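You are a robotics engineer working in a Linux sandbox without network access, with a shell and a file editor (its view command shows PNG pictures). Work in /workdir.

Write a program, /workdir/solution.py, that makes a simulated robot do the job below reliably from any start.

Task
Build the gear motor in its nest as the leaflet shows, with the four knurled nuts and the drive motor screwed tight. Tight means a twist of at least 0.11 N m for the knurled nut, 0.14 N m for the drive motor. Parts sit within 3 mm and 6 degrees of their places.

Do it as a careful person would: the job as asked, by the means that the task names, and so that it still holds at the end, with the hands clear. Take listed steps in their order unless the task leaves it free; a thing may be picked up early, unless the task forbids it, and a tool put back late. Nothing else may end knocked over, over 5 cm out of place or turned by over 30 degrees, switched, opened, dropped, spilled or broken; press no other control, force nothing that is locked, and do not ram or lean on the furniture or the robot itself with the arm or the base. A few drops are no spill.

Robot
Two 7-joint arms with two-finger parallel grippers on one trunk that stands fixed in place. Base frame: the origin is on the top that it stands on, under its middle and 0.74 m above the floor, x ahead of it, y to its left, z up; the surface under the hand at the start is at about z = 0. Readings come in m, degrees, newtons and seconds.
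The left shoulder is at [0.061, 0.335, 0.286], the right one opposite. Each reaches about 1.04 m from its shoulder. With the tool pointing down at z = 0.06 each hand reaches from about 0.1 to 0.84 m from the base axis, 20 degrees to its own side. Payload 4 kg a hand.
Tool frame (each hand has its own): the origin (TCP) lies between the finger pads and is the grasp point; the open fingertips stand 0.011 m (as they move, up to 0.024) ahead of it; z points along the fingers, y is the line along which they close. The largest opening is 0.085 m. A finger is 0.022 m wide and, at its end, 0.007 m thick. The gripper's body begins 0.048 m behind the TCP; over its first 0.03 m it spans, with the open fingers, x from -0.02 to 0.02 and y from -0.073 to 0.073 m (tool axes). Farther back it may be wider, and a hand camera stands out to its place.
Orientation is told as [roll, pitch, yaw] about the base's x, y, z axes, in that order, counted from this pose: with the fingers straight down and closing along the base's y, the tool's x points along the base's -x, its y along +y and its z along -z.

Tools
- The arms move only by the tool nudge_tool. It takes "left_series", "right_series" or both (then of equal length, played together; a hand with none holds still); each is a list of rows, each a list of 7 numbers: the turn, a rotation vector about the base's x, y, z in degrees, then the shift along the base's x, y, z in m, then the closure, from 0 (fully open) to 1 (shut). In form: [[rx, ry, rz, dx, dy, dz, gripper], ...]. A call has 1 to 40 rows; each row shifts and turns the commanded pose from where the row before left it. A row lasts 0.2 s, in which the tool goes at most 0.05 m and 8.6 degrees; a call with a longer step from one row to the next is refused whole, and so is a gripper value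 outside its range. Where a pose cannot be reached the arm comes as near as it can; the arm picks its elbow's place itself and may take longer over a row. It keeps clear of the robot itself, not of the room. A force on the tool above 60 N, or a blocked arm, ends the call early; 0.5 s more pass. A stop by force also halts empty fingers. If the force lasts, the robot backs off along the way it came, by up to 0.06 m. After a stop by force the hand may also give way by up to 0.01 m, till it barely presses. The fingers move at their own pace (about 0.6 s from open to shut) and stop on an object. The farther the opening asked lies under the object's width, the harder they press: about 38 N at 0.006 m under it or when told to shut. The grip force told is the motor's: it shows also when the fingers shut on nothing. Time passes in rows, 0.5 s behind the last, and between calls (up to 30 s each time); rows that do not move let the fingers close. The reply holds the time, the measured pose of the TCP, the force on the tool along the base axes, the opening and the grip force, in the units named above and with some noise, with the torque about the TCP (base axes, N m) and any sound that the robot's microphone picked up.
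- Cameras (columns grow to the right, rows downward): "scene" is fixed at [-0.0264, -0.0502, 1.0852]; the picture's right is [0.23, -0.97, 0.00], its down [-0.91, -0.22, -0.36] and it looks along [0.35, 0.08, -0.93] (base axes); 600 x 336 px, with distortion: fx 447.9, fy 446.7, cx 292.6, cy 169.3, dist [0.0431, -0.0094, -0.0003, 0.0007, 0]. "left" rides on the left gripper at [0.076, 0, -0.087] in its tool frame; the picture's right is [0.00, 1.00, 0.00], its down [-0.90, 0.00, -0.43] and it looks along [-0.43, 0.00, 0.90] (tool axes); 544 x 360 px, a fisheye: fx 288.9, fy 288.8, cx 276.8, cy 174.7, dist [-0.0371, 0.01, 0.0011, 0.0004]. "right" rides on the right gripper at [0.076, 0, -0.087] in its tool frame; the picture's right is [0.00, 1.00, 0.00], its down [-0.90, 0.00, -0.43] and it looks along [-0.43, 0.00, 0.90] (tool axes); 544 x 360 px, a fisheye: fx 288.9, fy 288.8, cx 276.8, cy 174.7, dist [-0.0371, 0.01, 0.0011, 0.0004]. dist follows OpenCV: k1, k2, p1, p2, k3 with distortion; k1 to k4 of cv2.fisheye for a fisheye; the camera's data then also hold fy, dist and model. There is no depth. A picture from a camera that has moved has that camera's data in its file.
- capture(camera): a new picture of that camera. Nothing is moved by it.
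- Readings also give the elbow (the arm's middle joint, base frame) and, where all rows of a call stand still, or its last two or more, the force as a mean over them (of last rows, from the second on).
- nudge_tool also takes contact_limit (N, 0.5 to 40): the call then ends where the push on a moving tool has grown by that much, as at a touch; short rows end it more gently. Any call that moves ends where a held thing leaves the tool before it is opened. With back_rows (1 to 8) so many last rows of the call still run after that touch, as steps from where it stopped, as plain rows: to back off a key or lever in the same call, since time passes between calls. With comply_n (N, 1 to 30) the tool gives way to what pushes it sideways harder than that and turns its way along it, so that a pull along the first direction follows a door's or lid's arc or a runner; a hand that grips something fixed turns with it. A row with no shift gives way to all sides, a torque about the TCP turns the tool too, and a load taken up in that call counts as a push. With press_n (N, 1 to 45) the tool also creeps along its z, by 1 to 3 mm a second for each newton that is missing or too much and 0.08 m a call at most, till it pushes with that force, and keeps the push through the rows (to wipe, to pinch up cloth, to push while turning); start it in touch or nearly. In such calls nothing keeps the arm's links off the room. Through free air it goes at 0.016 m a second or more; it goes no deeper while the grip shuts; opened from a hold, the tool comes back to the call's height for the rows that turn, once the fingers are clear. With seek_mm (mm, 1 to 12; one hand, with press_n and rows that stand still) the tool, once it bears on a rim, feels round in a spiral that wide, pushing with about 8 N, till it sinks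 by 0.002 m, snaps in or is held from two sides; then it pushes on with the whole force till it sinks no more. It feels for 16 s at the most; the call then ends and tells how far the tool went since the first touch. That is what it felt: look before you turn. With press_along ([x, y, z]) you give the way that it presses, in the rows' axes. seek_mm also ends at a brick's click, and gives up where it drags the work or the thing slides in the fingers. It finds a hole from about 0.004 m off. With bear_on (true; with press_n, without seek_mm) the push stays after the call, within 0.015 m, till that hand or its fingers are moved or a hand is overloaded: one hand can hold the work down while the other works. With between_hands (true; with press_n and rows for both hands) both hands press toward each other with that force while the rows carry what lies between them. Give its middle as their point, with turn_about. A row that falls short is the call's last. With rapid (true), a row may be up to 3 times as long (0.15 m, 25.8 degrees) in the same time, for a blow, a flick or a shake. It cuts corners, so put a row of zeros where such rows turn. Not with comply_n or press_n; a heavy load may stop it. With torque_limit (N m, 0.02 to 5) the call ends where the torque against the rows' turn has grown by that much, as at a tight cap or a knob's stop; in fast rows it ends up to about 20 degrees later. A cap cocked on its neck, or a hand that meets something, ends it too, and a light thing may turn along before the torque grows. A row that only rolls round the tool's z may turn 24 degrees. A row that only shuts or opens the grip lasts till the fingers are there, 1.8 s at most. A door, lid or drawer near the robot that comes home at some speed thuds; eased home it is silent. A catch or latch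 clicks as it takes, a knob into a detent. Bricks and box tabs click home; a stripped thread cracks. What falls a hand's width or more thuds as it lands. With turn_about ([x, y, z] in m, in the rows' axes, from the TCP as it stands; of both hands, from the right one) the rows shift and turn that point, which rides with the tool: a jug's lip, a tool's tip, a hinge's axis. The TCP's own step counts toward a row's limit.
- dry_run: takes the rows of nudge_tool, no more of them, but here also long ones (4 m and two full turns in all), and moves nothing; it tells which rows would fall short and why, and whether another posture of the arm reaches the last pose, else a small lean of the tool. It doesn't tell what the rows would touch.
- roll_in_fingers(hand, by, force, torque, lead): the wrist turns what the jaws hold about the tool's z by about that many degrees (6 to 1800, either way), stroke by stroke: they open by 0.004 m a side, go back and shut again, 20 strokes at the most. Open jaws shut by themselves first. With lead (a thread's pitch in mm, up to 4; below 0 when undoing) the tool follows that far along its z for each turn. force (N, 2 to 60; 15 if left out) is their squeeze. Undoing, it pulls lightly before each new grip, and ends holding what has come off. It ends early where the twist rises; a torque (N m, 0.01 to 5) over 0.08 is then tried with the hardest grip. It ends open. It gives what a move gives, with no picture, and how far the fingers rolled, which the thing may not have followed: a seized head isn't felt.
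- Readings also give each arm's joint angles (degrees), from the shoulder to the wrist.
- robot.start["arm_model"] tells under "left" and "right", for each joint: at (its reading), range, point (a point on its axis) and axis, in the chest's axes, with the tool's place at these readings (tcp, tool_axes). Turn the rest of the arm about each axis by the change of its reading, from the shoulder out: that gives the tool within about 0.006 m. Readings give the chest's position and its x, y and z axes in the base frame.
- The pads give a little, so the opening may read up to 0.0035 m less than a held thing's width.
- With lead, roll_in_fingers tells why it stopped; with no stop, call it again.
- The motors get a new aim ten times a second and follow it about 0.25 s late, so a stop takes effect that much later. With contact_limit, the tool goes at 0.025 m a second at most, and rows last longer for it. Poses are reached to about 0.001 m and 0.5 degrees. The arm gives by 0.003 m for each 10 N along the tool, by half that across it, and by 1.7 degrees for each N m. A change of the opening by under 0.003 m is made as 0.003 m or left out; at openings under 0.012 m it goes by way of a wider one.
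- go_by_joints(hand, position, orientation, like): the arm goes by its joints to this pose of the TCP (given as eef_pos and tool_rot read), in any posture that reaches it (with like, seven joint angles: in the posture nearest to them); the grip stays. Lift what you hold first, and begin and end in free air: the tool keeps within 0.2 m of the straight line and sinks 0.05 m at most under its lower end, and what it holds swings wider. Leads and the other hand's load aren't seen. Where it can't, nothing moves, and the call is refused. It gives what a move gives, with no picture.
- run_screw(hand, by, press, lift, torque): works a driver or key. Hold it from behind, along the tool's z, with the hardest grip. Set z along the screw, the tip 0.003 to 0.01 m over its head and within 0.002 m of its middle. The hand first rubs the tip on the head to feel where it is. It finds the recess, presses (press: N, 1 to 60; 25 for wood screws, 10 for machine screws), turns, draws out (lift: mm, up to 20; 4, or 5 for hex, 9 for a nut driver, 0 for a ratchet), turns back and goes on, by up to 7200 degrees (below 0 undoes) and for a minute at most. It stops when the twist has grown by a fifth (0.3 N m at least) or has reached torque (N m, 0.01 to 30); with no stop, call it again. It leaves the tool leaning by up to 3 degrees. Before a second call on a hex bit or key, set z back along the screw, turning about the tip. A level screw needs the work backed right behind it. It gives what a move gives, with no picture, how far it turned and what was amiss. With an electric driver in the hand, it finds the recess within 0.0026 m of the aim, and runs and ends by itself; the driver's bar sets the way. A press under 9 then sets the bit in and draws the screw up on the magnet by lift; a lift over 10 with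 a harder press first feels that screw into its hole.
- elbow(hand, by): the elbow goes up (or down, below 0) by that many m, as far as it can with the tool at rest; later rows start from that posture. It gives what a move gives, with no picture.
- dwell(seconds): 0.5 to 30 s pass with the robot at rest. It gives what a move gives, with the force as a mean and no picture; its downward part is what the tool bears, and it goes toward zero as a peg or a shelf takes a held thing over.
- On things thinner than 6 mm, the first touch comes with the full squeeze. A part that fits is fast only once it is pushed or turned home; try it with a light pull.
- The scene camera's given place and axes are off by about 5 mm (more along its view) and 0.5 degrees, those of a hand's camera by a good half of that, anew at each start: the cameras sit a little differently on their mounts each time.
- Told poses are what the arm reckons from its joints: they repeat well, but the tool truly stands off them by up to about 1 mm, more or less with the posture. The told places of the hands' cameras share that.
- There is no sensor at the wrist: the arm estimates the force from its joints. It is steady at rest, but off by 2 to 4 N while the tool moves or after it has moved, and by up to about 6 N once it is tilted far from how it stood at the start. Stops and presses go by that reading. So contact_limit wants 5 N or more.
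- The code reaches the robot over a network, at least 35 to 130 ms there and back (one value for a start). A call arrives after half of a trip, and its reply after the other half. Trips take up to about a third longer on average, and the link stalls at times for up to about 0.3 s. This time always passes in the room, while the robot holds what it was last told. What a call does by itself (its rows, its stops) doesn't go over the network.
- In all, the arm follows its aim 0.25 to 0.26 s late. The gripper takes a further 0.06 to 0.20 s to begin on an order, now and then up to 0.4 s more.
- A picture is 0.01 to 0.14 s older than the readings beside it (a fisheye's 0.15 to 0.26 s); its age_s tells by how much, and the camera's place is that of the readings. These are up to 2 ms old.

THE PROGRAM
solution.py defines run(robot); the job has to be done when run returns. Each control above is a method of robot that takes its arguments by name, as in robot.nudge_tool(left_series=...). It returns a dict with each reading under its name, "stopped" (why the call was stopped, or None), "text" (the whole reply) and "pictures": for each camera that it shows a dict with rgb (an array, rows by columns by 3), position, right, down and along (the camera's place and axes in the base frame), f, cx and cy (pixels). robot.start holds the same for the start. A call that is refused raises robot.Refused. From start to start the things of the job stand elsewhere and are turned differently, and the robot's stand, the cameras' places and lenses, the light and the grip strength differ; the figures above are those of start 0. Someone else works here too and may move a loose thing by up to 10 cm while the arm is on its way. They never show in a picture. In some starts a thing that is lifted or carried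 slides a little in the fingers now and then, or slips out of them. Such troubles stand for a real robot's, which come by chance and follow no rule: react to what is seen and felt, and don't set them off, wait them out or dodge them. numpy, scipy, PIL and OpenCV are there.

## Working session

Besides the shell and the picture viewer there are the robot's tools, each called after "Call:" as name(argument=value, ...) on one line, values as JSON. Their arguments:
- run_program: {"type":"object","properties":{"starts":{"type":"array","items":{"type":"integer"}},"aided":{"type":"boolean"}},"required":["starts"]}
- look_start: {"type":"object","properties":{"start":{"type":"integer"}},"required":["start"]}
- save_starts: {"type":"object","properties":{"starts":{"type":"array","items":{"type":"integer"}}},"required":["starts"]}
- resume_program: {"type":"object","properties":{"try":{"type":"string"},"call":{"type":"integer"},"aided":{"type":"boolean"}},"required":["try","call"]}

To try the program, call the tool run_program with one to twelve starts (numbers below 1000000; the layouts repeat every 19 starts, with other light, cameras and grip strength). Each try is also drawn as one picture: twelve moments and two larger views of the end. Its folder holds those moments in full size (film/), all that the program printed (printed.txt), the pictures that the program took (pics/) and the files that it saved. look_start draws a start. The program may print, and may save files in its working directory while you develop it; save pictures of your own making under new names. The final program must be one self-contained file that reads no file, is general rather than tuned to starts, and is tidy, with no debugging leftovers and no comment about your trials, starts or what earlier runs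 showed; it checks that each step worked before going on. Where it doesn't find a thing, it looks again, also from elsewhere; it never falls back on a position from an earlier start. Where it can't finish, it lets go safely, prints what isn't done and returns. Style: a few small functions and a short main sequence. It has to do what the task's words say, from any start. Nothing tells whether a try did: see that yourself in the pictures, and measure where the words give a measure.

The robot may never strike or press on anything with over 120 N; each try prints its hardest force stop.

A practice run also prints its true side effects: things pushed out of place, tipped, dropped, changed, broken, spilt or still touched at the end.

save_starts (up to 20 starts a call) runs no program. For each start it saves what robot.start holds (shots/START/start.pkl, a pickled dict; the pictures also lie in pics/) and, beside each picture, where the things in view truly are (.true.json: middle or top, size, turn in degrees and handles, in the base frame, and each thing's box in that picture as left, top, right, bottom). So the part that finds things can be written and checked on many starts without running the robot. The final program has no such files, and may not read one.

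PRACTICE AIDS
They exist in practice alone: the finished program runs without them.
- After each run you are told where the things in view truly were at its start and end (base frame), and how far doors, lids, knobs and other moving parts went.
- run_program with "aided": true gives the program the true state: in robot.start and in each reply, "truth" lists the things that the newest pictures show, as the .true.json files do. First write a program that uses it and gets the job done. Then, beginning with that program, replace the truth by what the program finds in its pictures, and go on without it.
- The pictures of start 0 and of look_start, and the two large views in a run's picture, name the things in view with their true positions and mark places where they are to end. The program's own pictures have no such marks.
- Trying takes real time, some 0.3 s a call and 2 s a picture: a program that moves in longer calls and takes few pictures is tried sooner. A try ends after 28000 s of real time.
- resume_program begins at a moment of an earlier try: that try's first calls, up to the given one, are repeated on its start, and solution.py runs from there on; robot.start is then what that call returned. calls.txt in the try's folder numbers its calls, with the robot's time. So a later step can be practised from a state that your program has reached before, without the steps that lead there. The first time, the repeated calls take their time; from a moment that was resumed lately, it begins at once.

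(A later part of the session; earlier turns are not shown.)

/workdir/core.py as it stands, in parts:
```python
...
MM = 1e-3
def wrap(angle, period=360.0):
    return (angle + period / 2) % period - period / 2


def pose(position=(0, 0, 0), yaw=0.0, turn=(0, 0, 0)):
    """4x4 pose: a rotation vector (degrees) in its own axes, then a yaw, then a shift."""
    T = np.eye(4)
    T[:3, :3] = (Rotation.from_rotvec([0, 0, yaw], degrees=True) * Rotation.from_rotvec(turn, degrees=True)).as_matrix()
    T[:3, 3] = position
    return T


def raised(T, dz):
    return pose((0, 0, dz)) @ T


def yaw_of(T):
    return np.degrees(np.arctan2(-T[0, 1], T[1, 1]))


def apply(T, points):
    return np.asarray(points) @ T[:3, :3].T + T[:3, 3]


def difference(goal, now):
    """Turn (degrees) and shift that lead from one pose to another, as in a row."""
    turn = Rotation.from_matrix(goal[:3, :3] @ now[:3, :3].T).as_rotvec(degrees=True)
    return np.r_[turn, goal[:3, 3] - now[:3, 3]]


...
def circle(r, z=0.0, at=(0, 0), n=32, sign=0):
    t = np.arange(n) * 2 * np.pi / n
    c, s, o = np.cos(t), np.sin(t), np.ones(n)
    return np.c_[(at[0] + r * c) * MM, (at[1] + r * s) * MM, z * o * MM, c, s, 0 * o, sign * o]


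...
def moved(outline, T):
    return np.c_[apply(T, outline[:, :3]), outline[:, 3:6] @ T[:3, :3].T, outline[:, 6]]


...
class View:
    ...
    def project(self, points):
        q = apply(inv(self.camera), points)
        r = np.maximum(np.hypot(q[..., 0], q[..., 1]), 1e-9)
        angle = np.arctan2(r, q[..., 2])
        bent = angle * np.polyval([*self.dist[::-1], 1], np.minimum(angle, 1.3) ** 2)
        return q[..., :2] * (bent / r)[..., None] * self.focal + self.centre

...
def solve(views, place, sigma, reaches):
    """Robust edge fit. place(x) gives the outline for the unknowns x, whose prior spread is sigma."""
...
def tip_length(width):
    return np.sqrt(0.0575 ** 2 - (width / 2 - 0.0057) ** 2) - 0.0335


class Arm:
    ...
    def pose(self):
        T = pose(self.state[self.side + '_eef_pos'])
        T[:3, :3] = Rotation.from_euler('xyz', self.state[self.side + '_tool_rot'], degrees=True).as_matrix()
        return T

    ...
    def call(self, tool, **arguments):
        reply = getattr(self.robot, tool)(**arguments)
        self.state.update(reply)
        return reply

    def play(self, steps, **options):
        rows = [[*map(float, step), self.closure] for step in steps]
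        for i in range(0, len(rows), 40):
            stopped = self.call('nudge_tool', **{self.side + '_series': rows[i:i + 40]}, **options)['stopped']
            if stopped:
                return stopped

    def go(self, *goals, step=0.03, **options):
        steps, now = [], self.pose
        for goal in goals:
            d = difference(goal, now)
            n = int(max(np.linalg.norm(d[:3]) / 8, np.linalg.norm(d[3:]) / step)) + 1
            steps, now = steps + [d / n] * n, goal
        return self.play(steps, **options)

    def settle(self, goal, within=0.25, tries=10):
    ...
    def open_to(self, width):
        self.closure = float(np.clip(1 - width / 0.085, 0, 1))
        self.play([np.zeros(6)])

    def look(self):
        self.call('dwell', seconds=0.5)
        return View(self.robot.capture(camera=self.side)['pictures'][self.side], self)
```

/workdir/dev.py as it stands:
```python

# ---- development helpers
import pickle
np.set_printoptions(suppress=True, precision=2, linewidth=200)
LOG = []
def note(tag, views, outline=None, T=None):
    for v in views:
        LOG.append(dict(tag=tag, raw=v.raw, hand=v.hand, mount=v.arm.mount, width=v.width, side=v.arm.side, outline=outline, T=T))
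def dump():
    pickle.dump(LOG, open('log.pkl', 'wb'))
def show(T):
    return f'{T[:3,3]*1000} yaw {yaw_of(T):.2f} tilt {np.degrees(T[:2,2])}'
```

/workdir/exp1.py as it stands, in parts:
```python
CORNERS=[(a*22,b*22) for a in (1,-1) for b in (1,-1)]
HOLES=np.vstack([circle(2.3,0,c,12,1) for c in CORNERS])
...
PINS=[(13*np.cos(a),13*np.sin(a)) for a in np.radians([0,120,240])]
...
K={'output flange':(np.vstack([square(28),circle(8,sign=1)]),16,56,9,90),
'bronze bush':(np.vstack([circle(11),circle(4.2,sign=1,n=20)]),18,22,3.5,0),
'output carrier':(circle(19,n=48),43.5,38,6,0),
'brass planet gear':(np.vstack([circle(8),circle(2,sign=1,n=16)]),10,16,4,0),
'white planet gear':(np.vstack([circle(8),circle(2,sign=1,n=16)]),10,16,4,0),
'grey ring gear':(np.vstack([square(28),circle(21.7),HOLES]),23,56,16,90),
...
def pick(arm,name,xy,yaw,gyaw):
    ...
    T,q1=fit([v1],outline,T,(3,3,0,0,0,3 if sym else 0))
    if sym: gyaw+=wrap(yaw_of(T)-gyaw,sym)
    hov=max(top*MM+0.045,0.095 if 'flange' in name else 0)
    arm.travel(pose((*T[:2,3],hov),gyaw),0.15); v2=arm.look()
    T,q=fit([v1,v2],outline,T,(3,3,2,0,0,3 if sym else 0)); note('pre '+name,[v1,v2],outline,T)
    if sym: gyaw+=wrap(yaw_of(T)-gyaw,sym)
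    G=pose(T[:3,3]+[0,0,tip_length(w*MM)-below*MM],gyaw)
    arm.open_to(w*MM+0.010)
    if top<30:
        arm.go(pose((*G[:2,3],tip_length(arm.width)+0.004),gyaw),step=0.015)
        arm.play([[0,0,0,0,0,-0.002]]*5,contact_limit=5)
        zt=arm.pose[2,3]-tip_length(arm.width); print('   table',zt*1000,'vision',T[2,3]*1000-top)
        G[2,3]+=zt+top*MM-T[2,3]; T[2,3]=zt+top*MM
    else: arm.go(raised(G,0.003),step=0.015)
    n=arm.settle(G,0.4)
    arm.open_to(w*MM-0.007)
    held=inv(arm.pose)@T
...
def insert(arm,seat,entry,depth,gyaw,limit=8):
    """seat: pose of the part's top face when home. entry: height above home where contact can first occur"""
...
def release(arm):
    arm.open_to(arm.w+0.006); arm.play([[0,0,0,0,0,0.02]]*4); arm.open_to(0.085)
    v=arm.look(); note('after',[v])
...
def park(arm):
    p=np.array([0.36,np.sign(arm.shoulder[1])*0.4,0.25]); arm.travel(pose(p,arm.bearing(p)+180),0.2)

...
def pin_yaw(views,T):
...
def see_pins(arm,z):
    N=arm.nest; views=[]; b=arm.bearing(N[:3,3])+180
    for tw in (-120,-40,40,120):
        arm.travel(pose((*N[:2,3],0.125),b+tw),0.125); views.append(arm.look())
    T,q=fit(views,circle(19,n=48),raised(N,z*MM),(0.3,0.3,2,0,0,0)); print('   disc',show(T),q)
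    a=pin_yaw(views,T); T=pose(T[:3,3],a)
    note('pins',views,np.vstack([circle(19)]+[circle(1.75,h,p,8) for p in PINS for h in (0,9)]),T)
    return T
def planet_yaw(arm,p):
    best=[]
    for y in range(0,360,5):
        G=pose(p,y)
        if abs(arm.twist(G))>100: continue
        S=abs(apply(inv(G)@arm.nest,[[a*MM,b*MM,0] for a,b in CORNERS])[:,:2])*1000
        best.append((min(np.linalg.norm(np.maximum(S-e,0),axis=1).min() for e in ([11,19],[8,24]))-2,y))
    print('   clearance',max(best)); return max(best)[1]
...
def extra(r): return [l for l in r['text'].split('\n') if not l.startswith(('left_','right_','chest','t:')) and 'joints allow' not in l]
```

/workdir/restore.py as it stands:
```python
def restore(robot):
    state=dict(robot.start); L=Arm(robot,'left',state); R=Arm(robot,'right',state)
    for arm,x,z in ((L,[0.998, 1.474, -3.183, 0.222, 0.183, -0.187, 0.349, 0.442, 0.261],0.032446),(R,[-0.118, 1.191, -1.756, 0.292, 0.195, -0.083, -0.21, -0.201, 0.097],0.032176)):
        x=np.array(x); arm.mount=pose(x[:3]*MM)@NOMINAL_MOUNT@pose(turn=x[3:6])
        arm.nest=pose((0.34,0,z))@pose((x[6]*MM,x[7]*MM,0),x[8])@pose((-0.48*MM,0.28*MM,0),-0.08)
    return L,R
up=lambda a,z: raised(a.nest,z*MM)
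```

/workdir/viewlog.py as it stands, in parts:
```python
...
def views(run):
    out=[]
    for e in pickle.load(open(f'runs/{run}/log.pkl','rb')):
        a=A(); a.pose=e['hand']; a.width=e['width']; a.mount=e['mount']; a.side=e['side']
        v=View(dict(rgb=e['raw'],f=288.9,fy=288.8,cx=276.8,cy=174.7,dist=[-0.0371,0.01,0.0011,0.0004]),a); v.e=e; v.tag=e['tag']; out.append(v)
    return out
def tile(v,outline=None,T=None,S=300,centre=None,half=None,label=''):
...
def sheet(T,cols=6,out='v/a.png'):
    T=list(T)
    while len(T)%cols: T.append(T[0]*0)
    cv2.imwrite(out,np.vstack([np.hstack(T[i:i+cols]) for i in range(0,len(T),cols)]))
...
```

View /workdir/v/a.png

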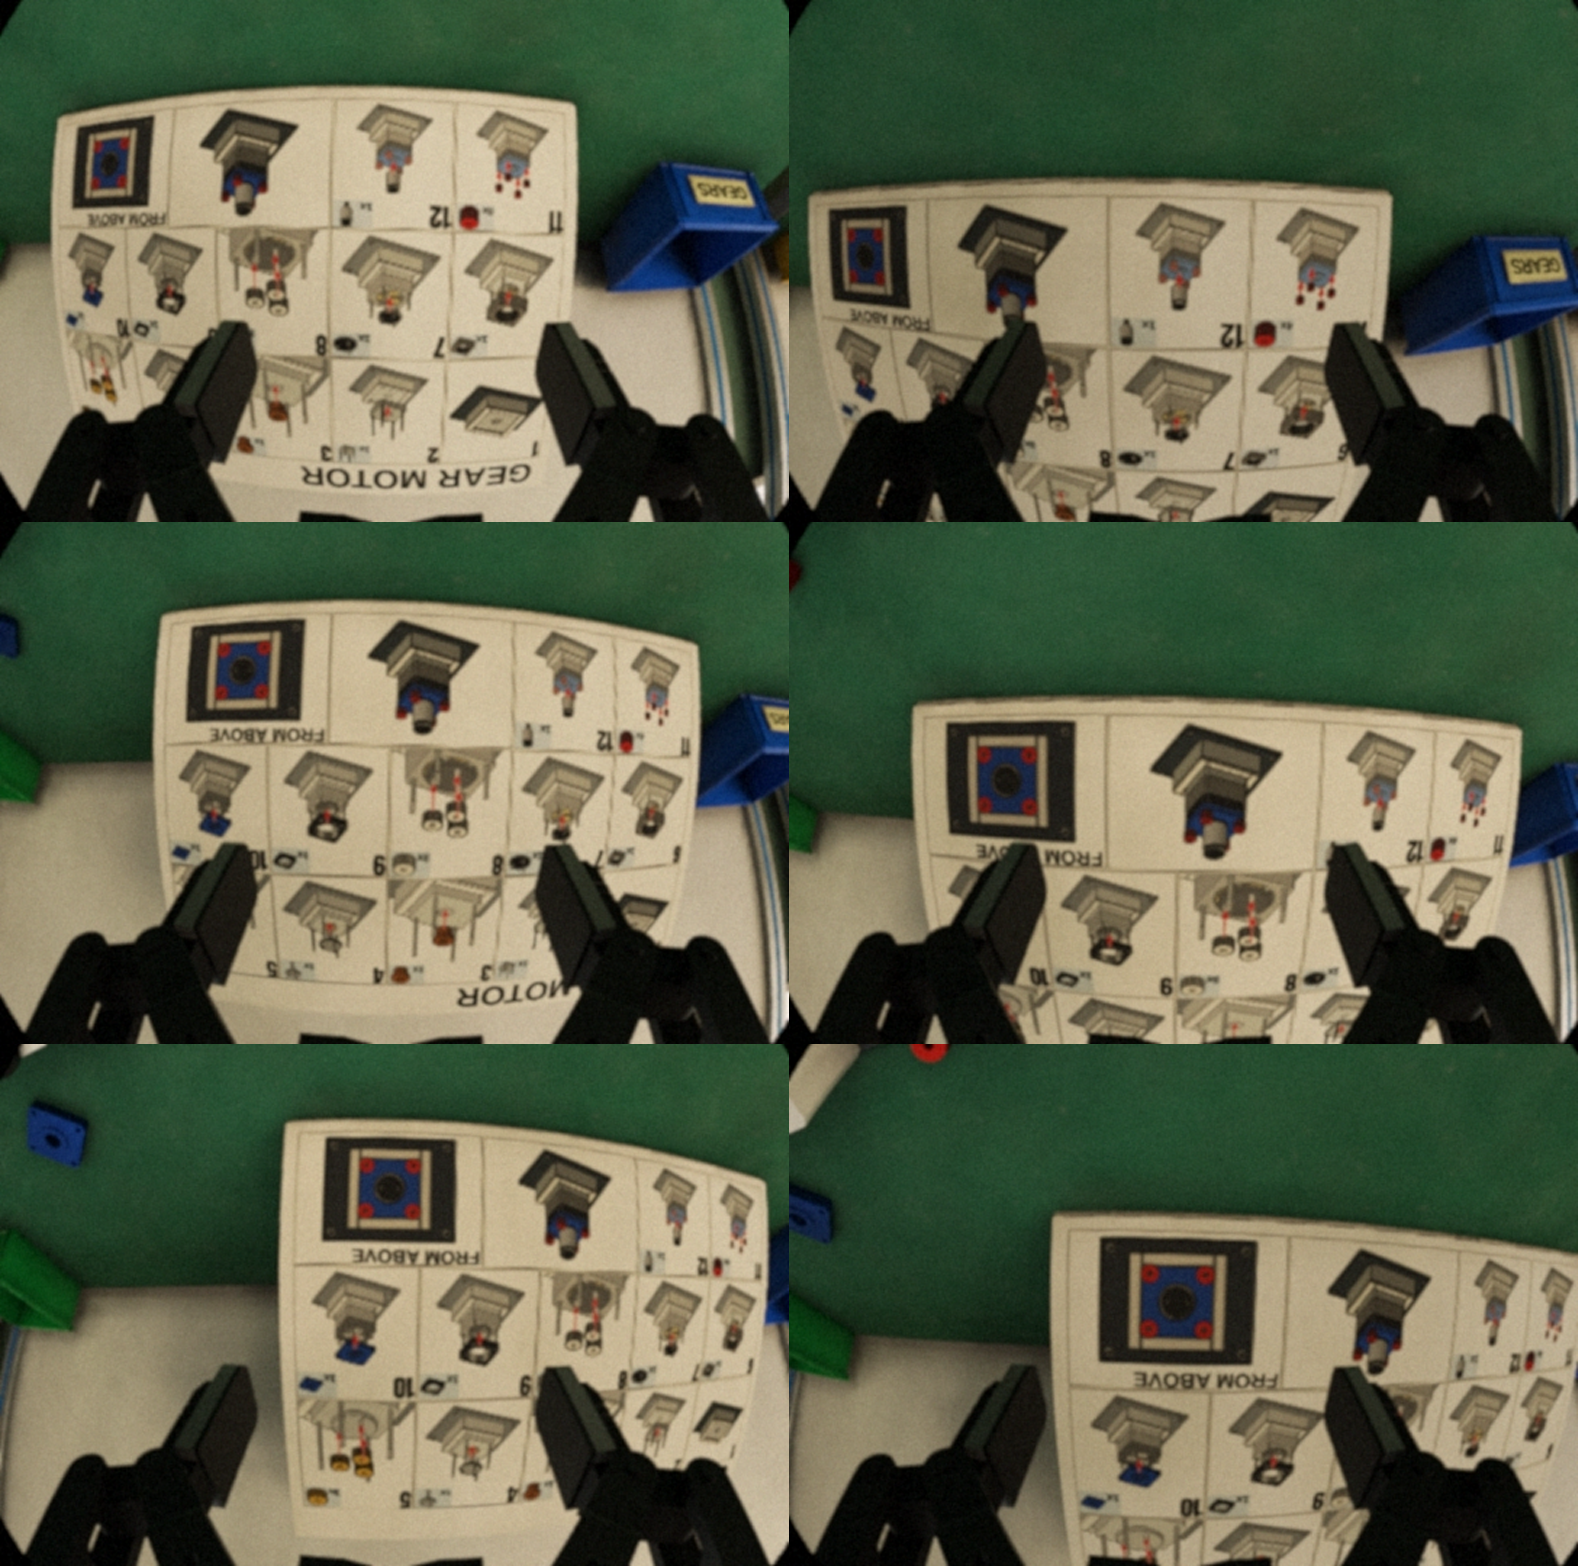

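View /workdir/v/b.png

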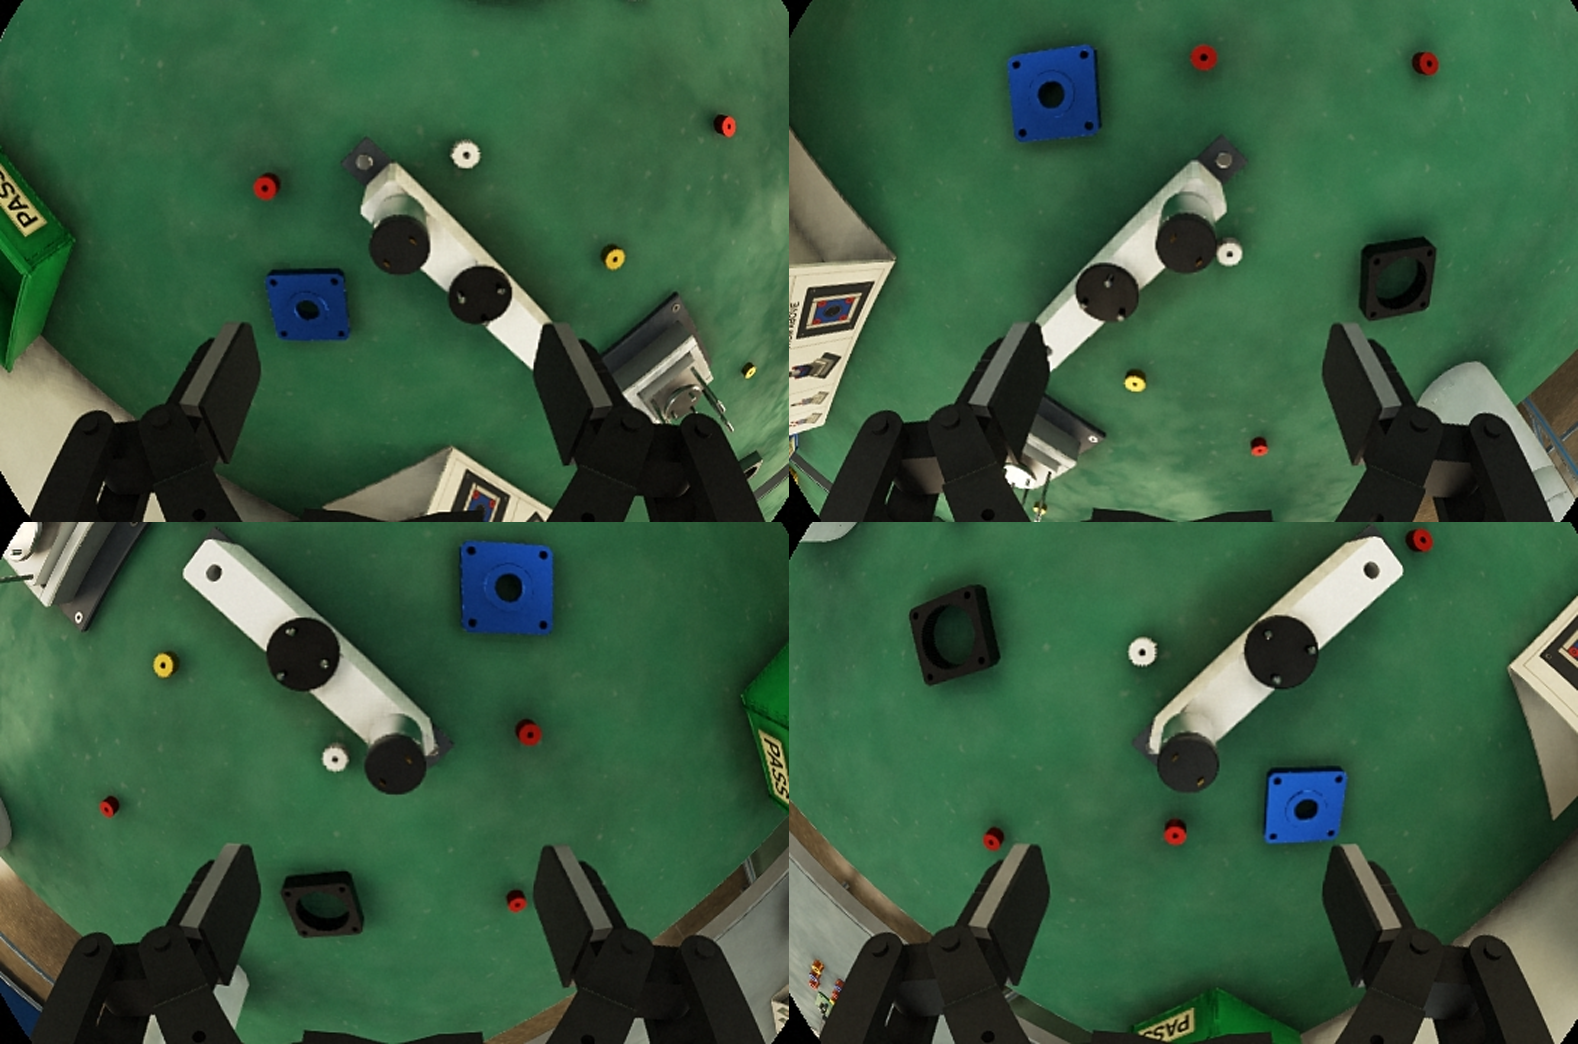

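```bash
cd /workdir; cat > s.py <<'EOF'
from viewlog import *
exec(open('exp1.py').read())
np.set_printoptions(suppress=True,precision=2)
V=[v for v in views('012_start0') if v.tag=='motor']
# triangulate cap centre from hand-picked pixels
px=np.array([(399,245),(1185-789,243),(395,764-522),(1188-789,763-522)])/1.45
from scipy.optimize import least_squares
r=least_squares(lambda p:np.concatenate([v.project(p)-u for v,u in zip(V,px)]),[0.4,-0.28,0.1]); print(r.x,r.fun)
c=r.x
for r0 in (12,14):
    x,q=solve(V,lambda x:moved(circle(r0+x[3],n=48,sign=1),pose(c+x[:3]*MM)),[3,3,3,3],(5,3,2,1.5)); print(c*1000+x[:3],r0+x[3],q)
T=pose(c+x[:3]*MM)
tl=[tile(v,circle(r0+x[3],n=24),T,300,half=50) for v in V]
c2=np.array([0.4,-0.215,0.051])
x,q=solve(V,lambda x:moved(circle(19+x[3],n=48,sign=1),pose(c2+x[:3]*MM)),[3,3,3,3],(5,3,2,1.5)); print(c2*1000+x[:3],19+x[3],q)
T2=pose(c2+x[:3]*MM); a=pin_yaw(V,T2)
tl+=[tile(v,np.vstack([circle(19)]+[circle(1.75,h,p,8) for p in PINS for h in (0,9)]),pose(T2[:3,3],a),300) for v in V]
sheet(tl,4)
EOF
python s.py
```

```text
[ 0.4  -0.28  0.08] [-0.17  0.32  0.05  0.02 -0.1  -0.29 -0.5  -0.06]
[ 399.59 -281.18   82.83] 14.615305941717233 0.7083333333333334
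[ 399.59 -281.18   82.82] 14.624942292784754 0.71875
[ 399.64 -215.29   50.36] 19.156654839381943 0.8541666666666666
   pins [np.float64(59.0), np.float64(57.25), np.float64(57.0), np.float64(60.5)] 58.25
```

View /workdir/v/a.png

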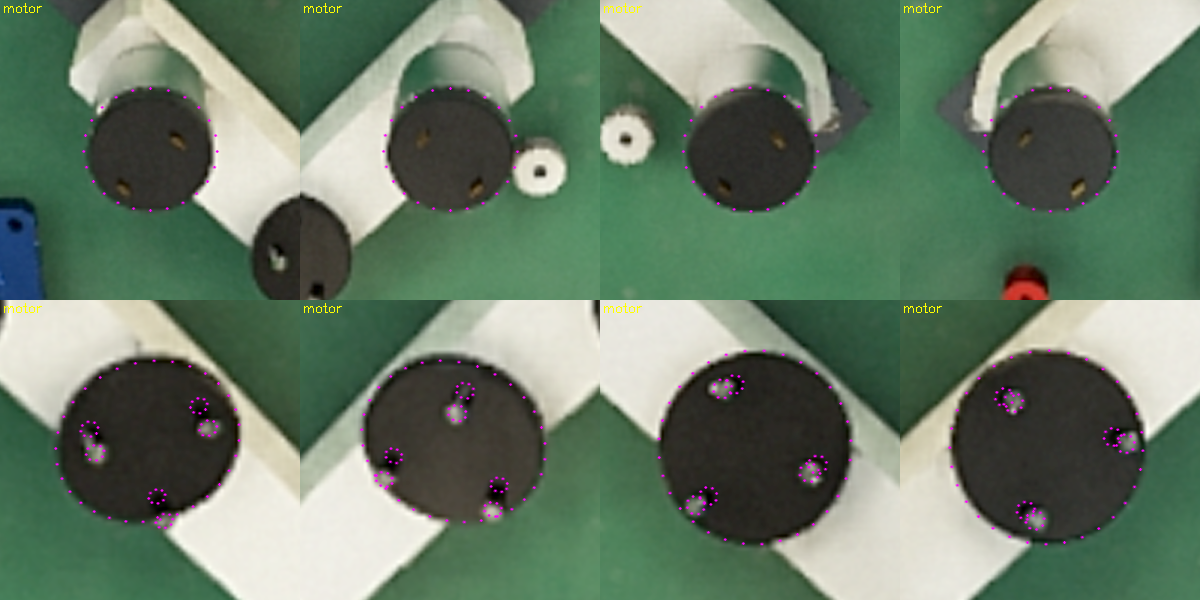

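```bash
cd /workdir; tail -1 runs/012_start0/calls.txt; cat > r.py <<'EOF'
def run(robot):
  try:
    L,R=restore(robot)
    disc=26.6; a0=107.0
    for i,xy in enumerate([(0.378,0.245),(0.25,0.136),(0.32,-0.141)]):
        pick(L,'brass planet gear',xy,0,90 if i<2 else 120)
        p=apply(pose(up(L,disc+10)[:3,3],a0),[*np.array(PINS[i])*MM,0])
        y=planet_yaw(L,p)
        insert(L,pose(p),0.010,0.0045,y,6); L.open_to(0.021); L.play([[0,0,0,0,0,0.02]]*3); L.open_to(0.085)
        T=see_pins(L,disc); a0+=wrap(yaw_of(T)-a0,120); print('a0',a0)
    pick(L,'grey ring gear',(0.305,0.426),-25,155)
    insert(L,up(L,39),0.055,-0.002,90,8); release(L)
    T=see_pins(L,disc)
  finally: dump()
EOF
cat core.py dev.py exp1.py restore.py r.py > solution.py
```

```text
211 312.4 s nudge_tool
```

Call:
resume_program(try="012_start0", call=211)

```text
start 0: the program ran to its end; ended at 525 s after 153 calls; force stops 0; side effects: none; picture: runs/013_start0/film.png
truly, at the start (base frame, m): output flange middle [0.24, 0.224, 0.036], turned -173.0 degrees; bronze bush middle [0.384, 0.192, 0.009], turned 31.0 degrees; output carrier middle [0.249, 0.065, 0.027], turned -43.0 degrees; black carrier middle [0.4, -0.215, 0.049], turned -92.0 degrees; brass planet gear middle [0.378, 0.245, 0.005], turned 144.0 degrees; brass planet gear middle [0.32, -0.141, 0.005], turned 169.0 degrees; brass planet gear middle [0.25, 0.136, 0.005], turned -12.0 degrees; white planet gear middle [0.38, 0.078, 0.005], turned -46.0 degrees; white planet gear middle [0.353, -0.272, 0.005], turned 84.0 degrees; white planet gear middle [0.188, -0.28, 0.005], turned -100.0 degrees; grey ring gear middle [0.305, 0.426, 0.012], turned -25.0 degrees; black ring gear middle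 [0.247, -0.348, 0.008], turned -36.0 degrees; motor plate middle [0.505, -0.27, 0.006], turned -43.0 degrees; knurled nut middle [0.36, -0.456, 0.007], turned -91.0 degrees; knurled nut middle [0.415, -0.09, 0.007], turned -4.0 degrees; knurled nut middle [0.182, -0.158, 0.007], turned -150.0 degrees
truly, at the end (base frame, m): output flange middle [0.34, 0.0, 0.068], turned 180.0 degrees; output carrier middle [0.34, 0.0, 0.043], turned -45.0 degrees; black carrier middle [0.4, -0.215, 0.049], turned -92.0 degrees; brass planet gear middle [0.336, 0.012, 0.065], turned -149.0 degrees; brass planet gear middle [0.352, -0.004, 0.065], turned 156.0 degrees; brass planet gear middle [0.33, -0.009, 0.065], turned 119.0 degrees; white planet gear middle [0.38, 0.078, 0.005], turned -46.0 degrees; white planet gear middle [0.353, -0.272, 0.005], turned 84.0 degrees; white planet gear middle [0.188, -0.28, 0.005], turned -100.0 degrees; grey ring gear middle [0.34, 0.0, 0.06], turned -91.0 degrees; black ring gear middle [0.247, -0.348, 0.008], turned -36.0 degrees; motor plate middle [0.505, -0.27, 0.006], turned -43.0 degrees; knurled nut middle [0.36, -0.456, 0.007], turned -91.0 degrees; knurled nut middle [0.415, -0.09, 0.007], turned -4.0 degrees; knurled nut middle [0.182, -0.158, 0.007], turned -150.0 degrees; knurled nut middle [0.453, -0.347, 0.007], turned -93.0 degrees
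0.] 1.0 0.9791666666666666 n 1 w 0.0156 37.9 [-1.1  0.6  0.9]
   held [ -0.06   0.   -19.31] yaw -90.30 tilt [ 0. -0.] | seen [ -0.46   0.01 -19.31] yaw -90.30 tilt [ 0. -0.] 1.0
   clearance (np.float64(7.415482386098731), 160)
    entry 2 [ 0.09 -0.03 -0.2   0.16  0.08 12.15] [-0.6 -0.7 -0.6] None
    end [ 0.22  0.03 -0.2   0.06 -0.02  4.55] [-1.8 -0.5 -0.8] None
   disc [339.91   0.65  58.73] yaw 0.18 tilt [0. 0.] 0.5364583333333334
   pins [np.float64(105.75), np.float64(106.25), np.float64(107.75), np.float64(108.75)] 106.75
a0 106.74999999999999
   table 0.6912287450430987 vision 0.4527555598751736
pick brass planet gear [249.93 136.13  10.69] yaw -0.00 tilt [0. 0.] 1.0 0.9791666666666666 n 4 w 0.0152 28.3 [-1.  -0.1 -0.1]
   held [  0.     0.   -20.31] yaw -89.90 tilt [ 0. -0.] | seen [ -0.36  -0.01 -20.31] yaw -89.90 tilt [-0.  0.] 0.9705882352941176
   clearance (np.float64(5.118606445764211), 225)
    entry 3 [ 0.21 -0.07 -0.1  -0.01  0.21 12.15] [-1.6  0.4 -1. ] None
    end [ 0.14 -0.14  0.   -0.11  0.21  3.95] [ 0.2  1.4 -1.4] None
   disc [339.79   0.73  58.98] yaw 0.18 tilt [0. 0.] 0.484375
   pins [np.float64(105.0), np.float64(103.0), np.float64(105.5), np.float64(108.75)] 105.25
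a0 105.25
   table 0.6652737360825084 vision 0.5462070044190579
pick brass planet gear [ 320.74 -140.69   10.67] yaw -0.00 tilt [0. 0.] 1.0 1.0 n 2 w 0.0156 37.8 [ 0.4  1.1 -0.8]
   held [ -0.25   0.   -19.83] yaw -119.70 tilt [ 0. -0.] | seen [ -0.36  -0.04 -19.83] yaw -119.70 tilt [0. 0.] 1.0
   clearance (np.float64(7.6477644293600875), 110)
    entry 3 [-0.03  0.09  0.2  -0.08 -0.13 12.22] [-0.4 -0.8 -0.2] None
    end [ 0.06  0.13  0.2  -0.18  0.47  4.32] [-0.8  0.  -0.9] None
   disc [339.63   0.64  58.92] yaw 0.18 tilt [0. 0.] 0.3697916666666667
   pins [np.float64(71.25), np.float64(105.5), np.float64(78.5), np.float64(20.25)] 104.0
a0 104.0
   table 0.6024753081896144 vision 0.8972583657622941
pick grey ring gear [305.13 425.79  23.6 ] yaw -24.61 tilt [0. 0.] 0.9333333333333333 0.8875 n 2 w 0.056 37.4 [-0.3 -0.8 -0.5]
   held [-0.04  0.   -3.2 ] yaw 180.00 tilt [0. 0.] | seen [ 0.23  0.05 -3.2 ] yaw 179.65 tilt [ 0. -0.] 0.7962962962962963
    entry 2 [ 0.2   0.2  -0.1   0.03 -0.16 57.06] [ 0.1 -0.2 -3.1] None
    end [ 0.1   0.2  -0.1   0.63 -0.66  0.26] [-1.2 -0.7 -1.7] stopped in row 24 (left hand):
   disc [339.93   1.11  61.21] yaw 0.18 tilt [0. 0.] 0.265625
   pins [np.float64(105.5), np.float64(105.5), np.float64(113.75), np.float64(85.25)] 105.0
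```

```bash
cd /workdir; tail -1 runs/013_start0/calls.txt; cat > r.py <<'EOF'
K['black carrier']=(circle(19,n=48,sign=1),50.8,38,3.0,0)
def run(robot):
  try:
    L,R=restore(robot); park(L)
    pick(R,'black carrier',(0.3997,-0.215),0,270)
    insert(R,up(R,43),0.011,-0.002,270,8); release(R)
    disc=43
    T=see_pins(R,disc); a0=yaw_of(T); disc=(T[2,3]-R.nest[2,3])*1000+0.5
    for i,xy in enumerate([(0.38,0.078),(0.353,-0.272),(0.188,-0.28)]):
        pick(R,'white planet gear',xy,0,(250,180,180)[i])
        p=apply(pose(up(R,disc+10)[:3,3],a0),[*np.array(PINS[i])*MM,0])
        y=planet_yaw(R,p)
        insert(R,pose(p),0.010,0.0045,y,6); R.open_to(0.021); R.play([[0,0,0,0,0,0.02]]*3); R.open_to(0.085)
    T=see_pins(R,disc)
    pick(R,'black ring gear',(0.247,-0.348),-36,144)
    insert(R,up(R,55),0.032,-0.002,270,8); release(R)
    pick(R,'motor plate',(0.505,-0.27),-43,137)
    insert(R,up(R,64),0.016,-0.002,270,8); release(R)
  finally: dump()
EOF
cat core.py dev.py exp1.py restore.py r.py > solution.py
```

```text
364 525.0 s capture
```

Call:
resume_program(try="013_start0", call=364)

```text
start 0: the program crashed; ended at 656 s after 108 calls; force stops 0; side effects: none; picture: runs/014_start0/film.png
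truly, at the start (base frame, m): output flange middle [0.24, 0.224, 0.036], turned -173.0 degrees; bronze bush middle [0.384, 0.192, 0.009], turned 31.0 degrees; output carrier middle [0.249, 0.065, 0.027], turned -43.0 degrees; black carrier middle [0.4, -0.215, 0.049], turned -92.0 degrees; brass planet gear middle [0.378, 0.245, 0.005], turned 144.0 degrees; brass planet gear middle [0.32, -0.141, 0.005], turned 169.0 degrees; brass planet gear middle [0.25, 0.136, 0.005], turned -12.0 degrees; white planet gear middle [0.38, 0.078, 0.005], turned -46.0 degrees; white planet gear middle [0.353, -0.272, 0.005], turned 84.0 degrees; white planet gear middle [0.188, -0.28, 0.005], turned -100.0 degrees; grey ring gear middle [0.305, 0.426, 0.012], turned -25.0 degrees; black ring gear middle [0.247, -0.348, 0.008], turned -36.0 degrees; motor plate middle [0.505, -0.27, 0.006], turned -43.0 degrees; knurled nut middle [0.36, -0.456, 0.007], turned -91.0 degrees; knurled nut middle [0.415, -0.09, 0.007], turned -4.0 degrees; knurled nut middle [0.182, -0.158, 0.007], turned -150.0 degrees
truly, at the end (base frame, m): output flange middle [0.34, 0.0, 0.068], turned 180.0 degrees; output carrier middle [0.34, 0.0, 0.043], turned -45.0 degrees; black carrier middle [0.34, 0.0, 0.073], turned -92.0 degrees; brass planet gear middle [0.336, 0.012, 0.065], turned -149.0 degrees; brass planet gear middle [0.352, -0.004, 0.065], turned 156.0 degrees; brass planet gear middle [0.33, -0.009, 0.065], turned 119.0 degrees; white planet gear middle [0.38, 0.078, 0.005], turned -46.0 degrees; white planet gear middle [0.326, 0.001, 0.081], turned 170.0 degrees; white planet gear middle [0.188, -0.28, 0.005], turned -100.0 degrees; grey ring gear middle [0.34, 0.0, 0.06], turned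 -91.0 degrees; black ring gear middle [0.247, -0.348, 0.008], turned -36.0 degrees; motor plate middle [0.505, -0.27, 0.006], turned -43.0 degrees; knurled nut middle [0.36, -0.456, 0.007], turned -91.0 degrees; knurled nut middle [0.415, -0.09, 0.007], turned -4.0 degrees; knurled nut middle [0.182, -0.158, 0.007], turned -150.0 degrees; knurled nut middle [0.453, -0.347, 0.007], turned -93.0 degrees
.2   0.1   0.19  0.29  0.02] [0.2 0.5 5.5] None
   disc [339.53  -0.26  75.51] yaw 0.02 tilt [0. 0.] 0.5520833333333334
   pins [np.float64(58.75), np.float64(57.75), np.float64(58.5), np.float64(57.75)] 58.25
   table 7.36527373608251 vision -0.21823790619914618
pick white planet gear [379.76  77.12  17.37] yaw -0.00 tilt [0. 0.] 1.0 0.9270833333333334 n 3 w 0.0084 0.1 [-0.1  0.8  0.5]
   held [  0.22   0.   -20.13] yaw 110.20 tilt [0. 0.] | seen [  1.61   1.24 -20.13] yaw 110.20 tilt [ 0. -0.] 0.17647058823529413
   clearance (np.float64(5.694136490987482), 215)
    entry 3 [-0.08 -0.06 -0.   -0.16 -0.07 12.06] [ 1.   2.7 -1. ] None
    end [-0.14  0.02  0.   -0.16 -0.27  4.46] [0.8 1.8 0.1] None
   table 0.4652737360825096 vision -0.145762807739926
pick white planet gear [ 352.1  -272.06   10.47] yaw -0.00 tilt [0. 0.] 1.0 0.5 n 6 w 0.0156 24.0 [-1.8  1.2  0.6]
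   held [ -0.11   0.   -20.33] yaw 180.00 tilt [0. 0.] | seen [ -0.56  -0.15 -20.33] yaw 180.00 tilt [0. 0.] 0.7941176470588235
   clearance (np.float64(8.596470828586849), 270)
    entry 3 [-0.1  -0.1  -0.2  -0.17  0.09 11.86] [ 0.8  1.1 -0.8] None
    end [-0.1  -0.1  -0.2  -0.07  0.09  4.16] [ 0.7  2.  -1. ] None
   table 128.04003154575005 vision 0.6424536169048487
Traceback (most recent call last):
  File "solution.py", line 370, in run
    pick(R,'white planet gear',xy,0,(250,180,180)[i])
    ~~~~^^^^^^^^^^^^^^^^^^^^^^^^^^^^^^^^^^^^^^^^^^^^^
  File "solution.py", line 278, in pick
    n=arm.settle(G,0.4)
  File "solution.py", line 183, in settle
    self.play([d * (0.9 if np.linalg.norm(d[3:]) > 1.2 * MM else 0.5) + hop, -hop])
    ~~~~~~~~~^^^^^^^^^^^^^^^^^^^^^^^^^^^^^^^^^^^^^^^^^^^^^^^^^^^^^^^^^^^^^^^^^^^^^^
  File "solution.py", line 163, in play
    stopped = self.call('nudge_tool', **{self.side + '_series': rows[i:i + 40]}, **options)['stopped']
              ~~~~~~~~~^^^^^^^^^^^^^^^^^^^^^^^^^^^^^^^^^^^^^^^^^^^^^^^^^^^^^^^^^^^^^^^^^^^^
  File "solution.py", line 156, in call
    reply = getattr(self.robot, tool)(**arguments)
Refused: row 1 steps farther than a row can; nothing moved
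```

```bash
cd /workdir; head -12 runs/014_start0/printed.txt; python viewlog.py 014_start0 "idx[:18]" 200;  awk 'NR>364' runs/014_start0/calls.txt | tr '\n' ';' | sed 's/nudge_tool/n/g; s/ s / /g'
```

```text
pick black carrier [ 399.57 -215.03   51.2 ] yaw -0.00 tilt [0. 0.] 1.0 0.8125 n 3 w 0.038 36.7 [0.  0.1 1.1]
   held [ -0.27   0.   -20.  ] yaw 90.40 tilt [0. 0.] | seen [  0.16  -0.13 -20.  ] yaw 90.40 tilt [0. 0.] 0.5
    entry 2 [-0.   -0.2   0.   -0.11 -0.11 13.12] [1.3 0.7 0.4] None
    end [ 0.   -0.2   0.1   0.19  0.29  0.02] [0.2 0.5 5.5] None
   disc [339.53  -0.26  75.51] yaw 0.02 tilt [0. 0.] 0.5520833333333334
   pins [np.float64(58.75), np.float64(57.75), np.float64(58.5), np.float64(57.75)] 58.25
   table 7.36527373608251 vision -0.21823790619914618
pick white planet gear [379.76  77.12  17.37] yaw -0.00 tilt [0. 0.] 1.0 0.9270833333333334 n 3 w 0.0084 0.1 [-0.1  0.8  0.5]
   held [  0.22   0.   -20.13] yaw 110.20 tilt [0. 0.] | seen [  1.61   1.24 -20.13] yaw 110.20 tilt [ 0. -0.] 0.17647058823529413
   clearance (np.float64(5.694136490987482), 215)
    entry 3 [-0.08 -0.06 -0.   -0.16 -0.07 12.06] [ 1.   2.7 -1. ] None
    end [-0.14  0.02  0.   -0.16 -0.27  4.46] [0.8 1.8 0.1] None
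19
365 529.8 n;366 530.5 n;367 534.3 n;368 535.4 dwell;369 535.4 capture;370 537.6 n;371 538.6 dwell;372 538.7 capture;373 539.9 n;374 540.9 n;375 541.9 n;376 542.8 n;377 543.8 n;378 545.3 n;379 546.7 n;380 547.8 dwell;381 547.9 capture;382 551.0 n;383 552.1 dwell;384 552.1 capture;385 553.1 n;386 554.1 n;387 556.0 n;388 557.4 n;389 558.8 n;390 560.0 n;391 561.0 dwell;392 561.1 capture;393 566.5 n;394 567.6 dwell;395 567.6 capture;396 570.8 n;397 571.9 dwell;398 572.0 capture;399 575.1 n;400 576.2 dwell;401 576.3 capture;402 579.5 n;403 580.5 dwell;404 580.6 capture;405 581.4 n;406 585.2 n;407 586.3 dwell;408 586.3 capture;409 588.3 n;410 589.4 dwell;411 589.4 capture;412 590.6 n;413 591.8 n;414 593.1 n;415 594.1 n;416 595.0 n;417 596.0 n;418 597.0 n;419 598.4 n;420 599.5 dwell;421 599.5 capture;422 601.7 n;423 602.8 dwell;424 602.9 capture;425 603.8 n;426 604.8 n;427 605.8 n;428 607.2 n;429 608.1 n;430 609.3 n;431 610.7 n;432 611.4 n;433 614.6 n;434 615.7 dwell;435 615.7 capture;436 617.5 n;437 618.6 dwell;438 618.7 capture;439 620.1 n;440 621.0 n;441 622.4 n;442 623.4 n;443 624.3 n;444 625.3 n;445 626.3 n;446 627.2 n;447 628.2 n;448 629.4 n;449 630.7 n;450 631.8 dwell;451 631.9 capture;452 635.5 n;453 636.5 dwell;454 636.6 capture;455 637.6 n;456 638.6 n;457 639.5 n;458 640.9 n;459 641.9 n;460 643.1 n;461 644.5 n;462 645.2 n;463 649.2 n;464 650.3 dwell;465 650.4 capture;466 651.6 n;467 652.6 dwell;468 652.7 capture;469 653.9 n;470 654.7 n;471 655.8 n;
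```

View /workdir/v/a.png

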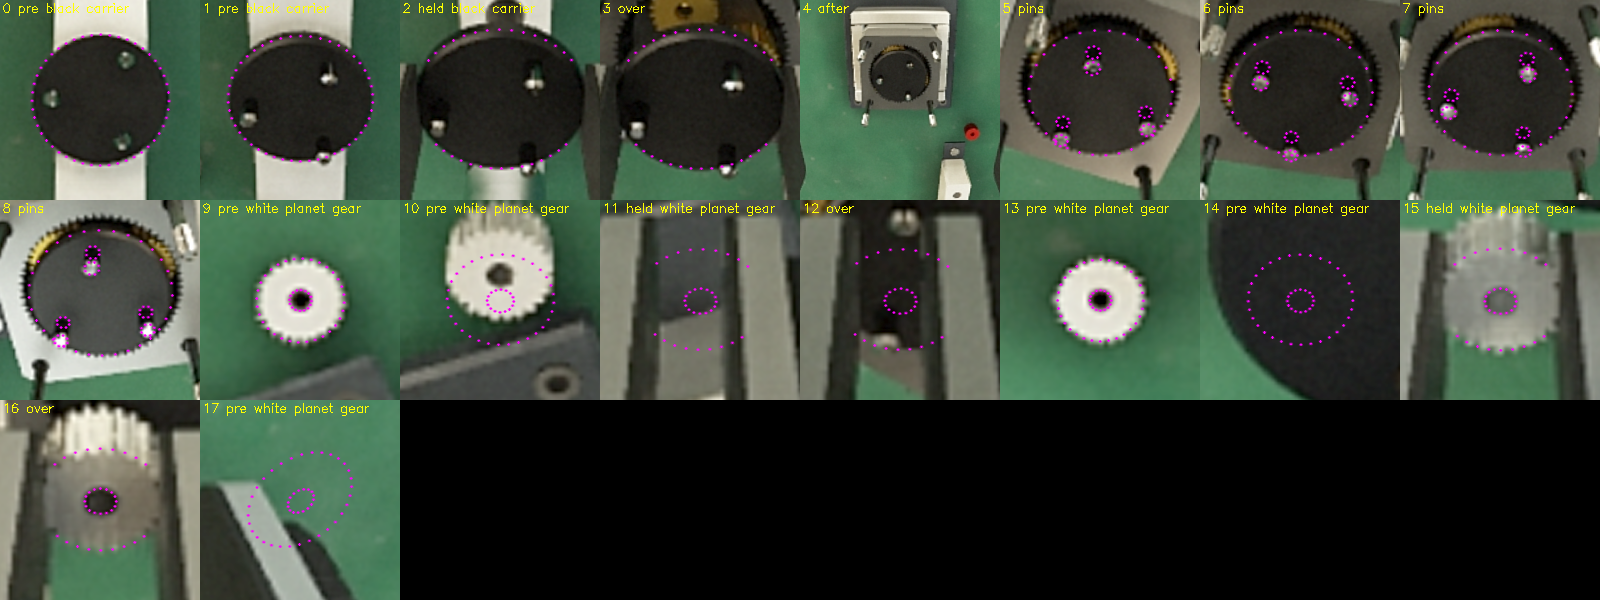

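```bash
cd /workdir; sed -i 's/if top<30:$/if top<30 and TOUCH:/' exp1.py; sed -i 's/^CORNERS=/TOUCH=False\nCORNERS=/' exp1.py; sed -i 's/T=T))/T=None if T is None else T.copy()))/' dev.py; cat > r.py <<'EOF'
def run(robot):
  try:
    L,R=restore(robot); park(R)
    disc=43.6; a0=58.25
    for i,xy,g in [(0,(0.38,0.078),180),(2,(0.188,-0.28),100)]:
        pick(L,'white planet gear',xy,0,g)
        p=apply(pose(up(L,disc+10)[:3,3],a0),[*np.array(PINS[i])*MM,0])
        y=planet_yaw(L,p)
        insert(L,pose(p),0.010,0.0045,y,6); L.open_to(0.021); L.play([[0,0,0,0,0,0.02]]*3); L.open_to(0.085)
    T=see_pins(L,disc)
    pick(L,'black ring gear',(0.247,-0.348),-36,144)
    insert(L,up(L,55),0.032-16*MM+16*MM,-0.002,90,8); release(L); park(L)
    pick(R,'motor plate',(0.505,-0.27),-43,137)
    insert(R,up(R,64),0.016,-0.002,270,8); release(R)
    T=see_pins(R,disc)
  finally: dump()
EOF
cat core.py dev.py exp1.py restore.py r.py > solution.py
```

```text
(no output)
```

Call:
resume_program(try="014_start0", call=462)

```text
start 0: the program ran to its end; ended at 832 s after 146 calls; force stops 0; side effects: none; picture: runs/015_start0/film.png
truly, at the start (base frame, m): output flange middle [0.24, 0.224, 0.036], turned -173.0 degrees; bronze bush middle [0.384, 0.192, 0.009], turned 31.0 degrees; output carrier middle [0.249, 0.065, 0.027], turned -43.0 degrees; black carrier middle [0.4, -0.215, 0.049], turned -92.0 degrees; brass planet gear middle [0.378, 0.245, 0.005], turned 144.0 degrees; brass planet gear middle [0.32, -0.141, 0.005], turned 169.0 degrees; brass planet gear middle [0.25, 0.136, 0.005], turned -12.0 degrees; white planet gear middle [0.38, 0.078, 0.005], turned -46.0 degrees; white planet gear middle [0.353, -0.272, 0.005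], turned 84.0 degrees; white planet gear middle [0.188, -0.28, 0.005], turned -100.0 degrees; grey ring gear middle [0.305, 0.426, 0.012], turned -25.0 degrees; black ring gear middle [0.247, -0.348, 0.008], turned -36.0 degrees; motor plate middle [0.505, -0.27, 0.006], turned -43.0 degrees; knurled nut middle [0.36, -0.456, 0.007], turned -91.0 degrees; knurled nut middle [0.415, -0.09, 0.007], turned -4.0 degrees; knurled nut middle [0.182, -0.158, 0.007], turned -150.0 degrees
truly, at the end (base frame, m): output flange middle [0.34, 0.001, 0.068], turned 180.0 degrees; black carrier middle [0.34, 0.0, 0.073], turned -91.0 degrees; white planet gear middle [0.377, 0.084, 0.005], turned -44.0 degrees; white planet gear middle [0.327, 0.001, 0.081], turned 171.0 degrees; white planet gear middle [0.346, -0.011, 0.081], turned -57.0 degrees; grey ring gear middle [0.34, 0.0, 0.06], turned -90.0 degrees; black ring gear middle [0.34, 0.0, 0.079], turned -90.0 degrees; motor plate middle [0.34, 0.001, 0.093], turned 90.0 degrees; knurled nut middle [0.36, -0.456, 0.007], turned -91.0 degrees; knurled nut middle [0.415, -0.09, 0.007], turned -4.0 degrees; knurled nut middle [0.182, -0.158, 0.007], turned -150.0 degrees; knurled nut middle [0.453, -0.347, 0.007], turned -93.0 degrees; drive motor middle [0.4, -0.281, 0.056], turned 0.0 degrees; gear motor leaflet middle [0.643, 0.131, 0.133], turned -93.0 degrees; parts bin middle [0.695, 0.53, 0.035], turned -88.0 degrees
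pick white planet gear [380.39  78.    10.03] yaw -0.00 tilt [0. 0.] 1.0 0.9166666666666666 n 9 w 0.008 5.9 [-1.5 -8.9 32.6]
   held [  1.01   0.   -24.04] yaw -179.60 tilt [ 0. -0.] | seen [  2.73  -0.73 -24.04] yaw -179.60 tilt [ 0. -0.] 0.3235294117647059
   clearance (np.float64(5.67852072166302), 215)
    entry 3 [-0.08 -0.06 -0.1  -0.16  0.05 11.82] [-0.3  1.3  0.5] None
    end [-0.08 -0.06 -0.1  -0.16  0.15  4.22] [-1.9  0.7 -0.2] None
pick white planet gear [ 188.94 -280.43   10.55] yaw -0.00 tilt [0. 0.] 0.9375 0.9583333333333334 n 2 w 0.0156 37.9 [-0.2  0.5 -1.5]
   held [  0.21   0.   -20.45] yaw -100.20 tilt [ 0. -0.] | seen [  0.69  -0.01 -20.45] yaw -100.20 tilt [-0.  0.] 0.7941176470588235
   clearance (np.float64(6.048214656142967), 145)
    entry 7 [ 0.22 -0.03 -0.    0.12  0.14 11.8 ] [-2.2 -0.1 -1.2] None
    end [ 0.22 -0.03 -0.    0.02  0.24  4.4 ] [-1.   0.2  1.9] None
   disc [339.89   0.85  75.78] yaw 0.18 tilt [0. 0.] 0.3802083333333333
   pins [np.float64(57.0), np.float64(61.25), np.float64(53.75), np.float64(57.5)] 57.5
pick black ring gear [ 248.3  -348.06   16.63] yaw -35.74 tilt [0. 0.] 0.7833333333333333 0.8291666666666667 n 1 w 0.056 37.0 [-0.1  0.7  0.4]
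   held [-0.12  0.   -7.67] yaw -180.00 tilt [ 0. -0.] | seen [ 0.11  0.06 -7.67] yaw -179.64 tilt [0. 0.] 0.8611111111111112
    entry 1 [-0.1   0.1   0.3   0.13  0.06 33.49] [ 0.5 -0.8 -1.4] None
    end [ 0.1   0.    0.3   0.73 -0.34  0.09] [-3.2  0.5  1.6] None
pick motor plate [ 504.05 -269.4     8.85] yaw -43.09 tilt [0. 0.] 1.0 0.9541666666666667 n 3 w 0.056 36.3 [-1.2  0.3  1.2]
   held [ -0.14   0.   -13.25] yaw 180.00 tilt [0. 0.] | seen [ -0.16   0.06 -13.25] yaw 179.85 tilt [-0.  0.] 0.6944444444444444
    entry 9 [ 0.2  -0.   -0.3  -0.21  0.06 17.87] [-0.6  0.9 -0.1] None
    end [ 0.1  -0.   -0.2   0.59  0.46 -0.33] [1.3 0.1 3.1] None
   disc [339.19   0.01  75.91] yaw 0.02 tilt [0. 0.] 0.0625
   pins [np.float64(19.25), np.float64(95.5), np.float64(64.75), np.float64(75.25)] 69.5
```

```bash
cd /workdir; tail -1 runs/015_start0/calls.txt; cat > r.py <<'EOF'
def probe(arm,p,yaw):
    z0=arm.pose[2,3]
    arm.go(raised(arm.pose,0.025)); arm.open_to(0.0)
    arm.play([[0,0,0,0,0,-0.002]]*14,contact_limit=5); z=arm.pose[2,3]-tip_length(0)
    arm.go(raised(arm.pose,0.01)); arm.open_to(0.025)
    print('   nut top',(z-arm.nest[2,3])*1000); return z
def run(robot):
  try:
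    L,R=restore(robot)
    pick(R,'knurled nut',(0.453,-0.347),0,180)
    p=apply(up(R,78),[-0.022,-0.022,0])
    G=insert(R,pose(p),0.007,0.004,225,6)
    for k in range(4):
        r=R.call('roll_in_fingers',hand='right',by=360,lead=0.7,torque=0.15); print(extra(r)); print('   ',difference(R.pose,G)*[1,1,1,1e3,1e3,1e3],R.force,R.width,r['stopped'],R.state['t'])
        R.closure=1-R.width/0.085
        note('nut',[R.look()])
        z=probe(R,p,225)
        H=G.copy(); H[2,3]+=z-p[2]; R.go(H); R.settle(H,0.4)
  finally: dump()
EOF
cat core.py dev.py exp1.py restore.py r.py > solution.py
```

```text
608 832.0 s capture
```

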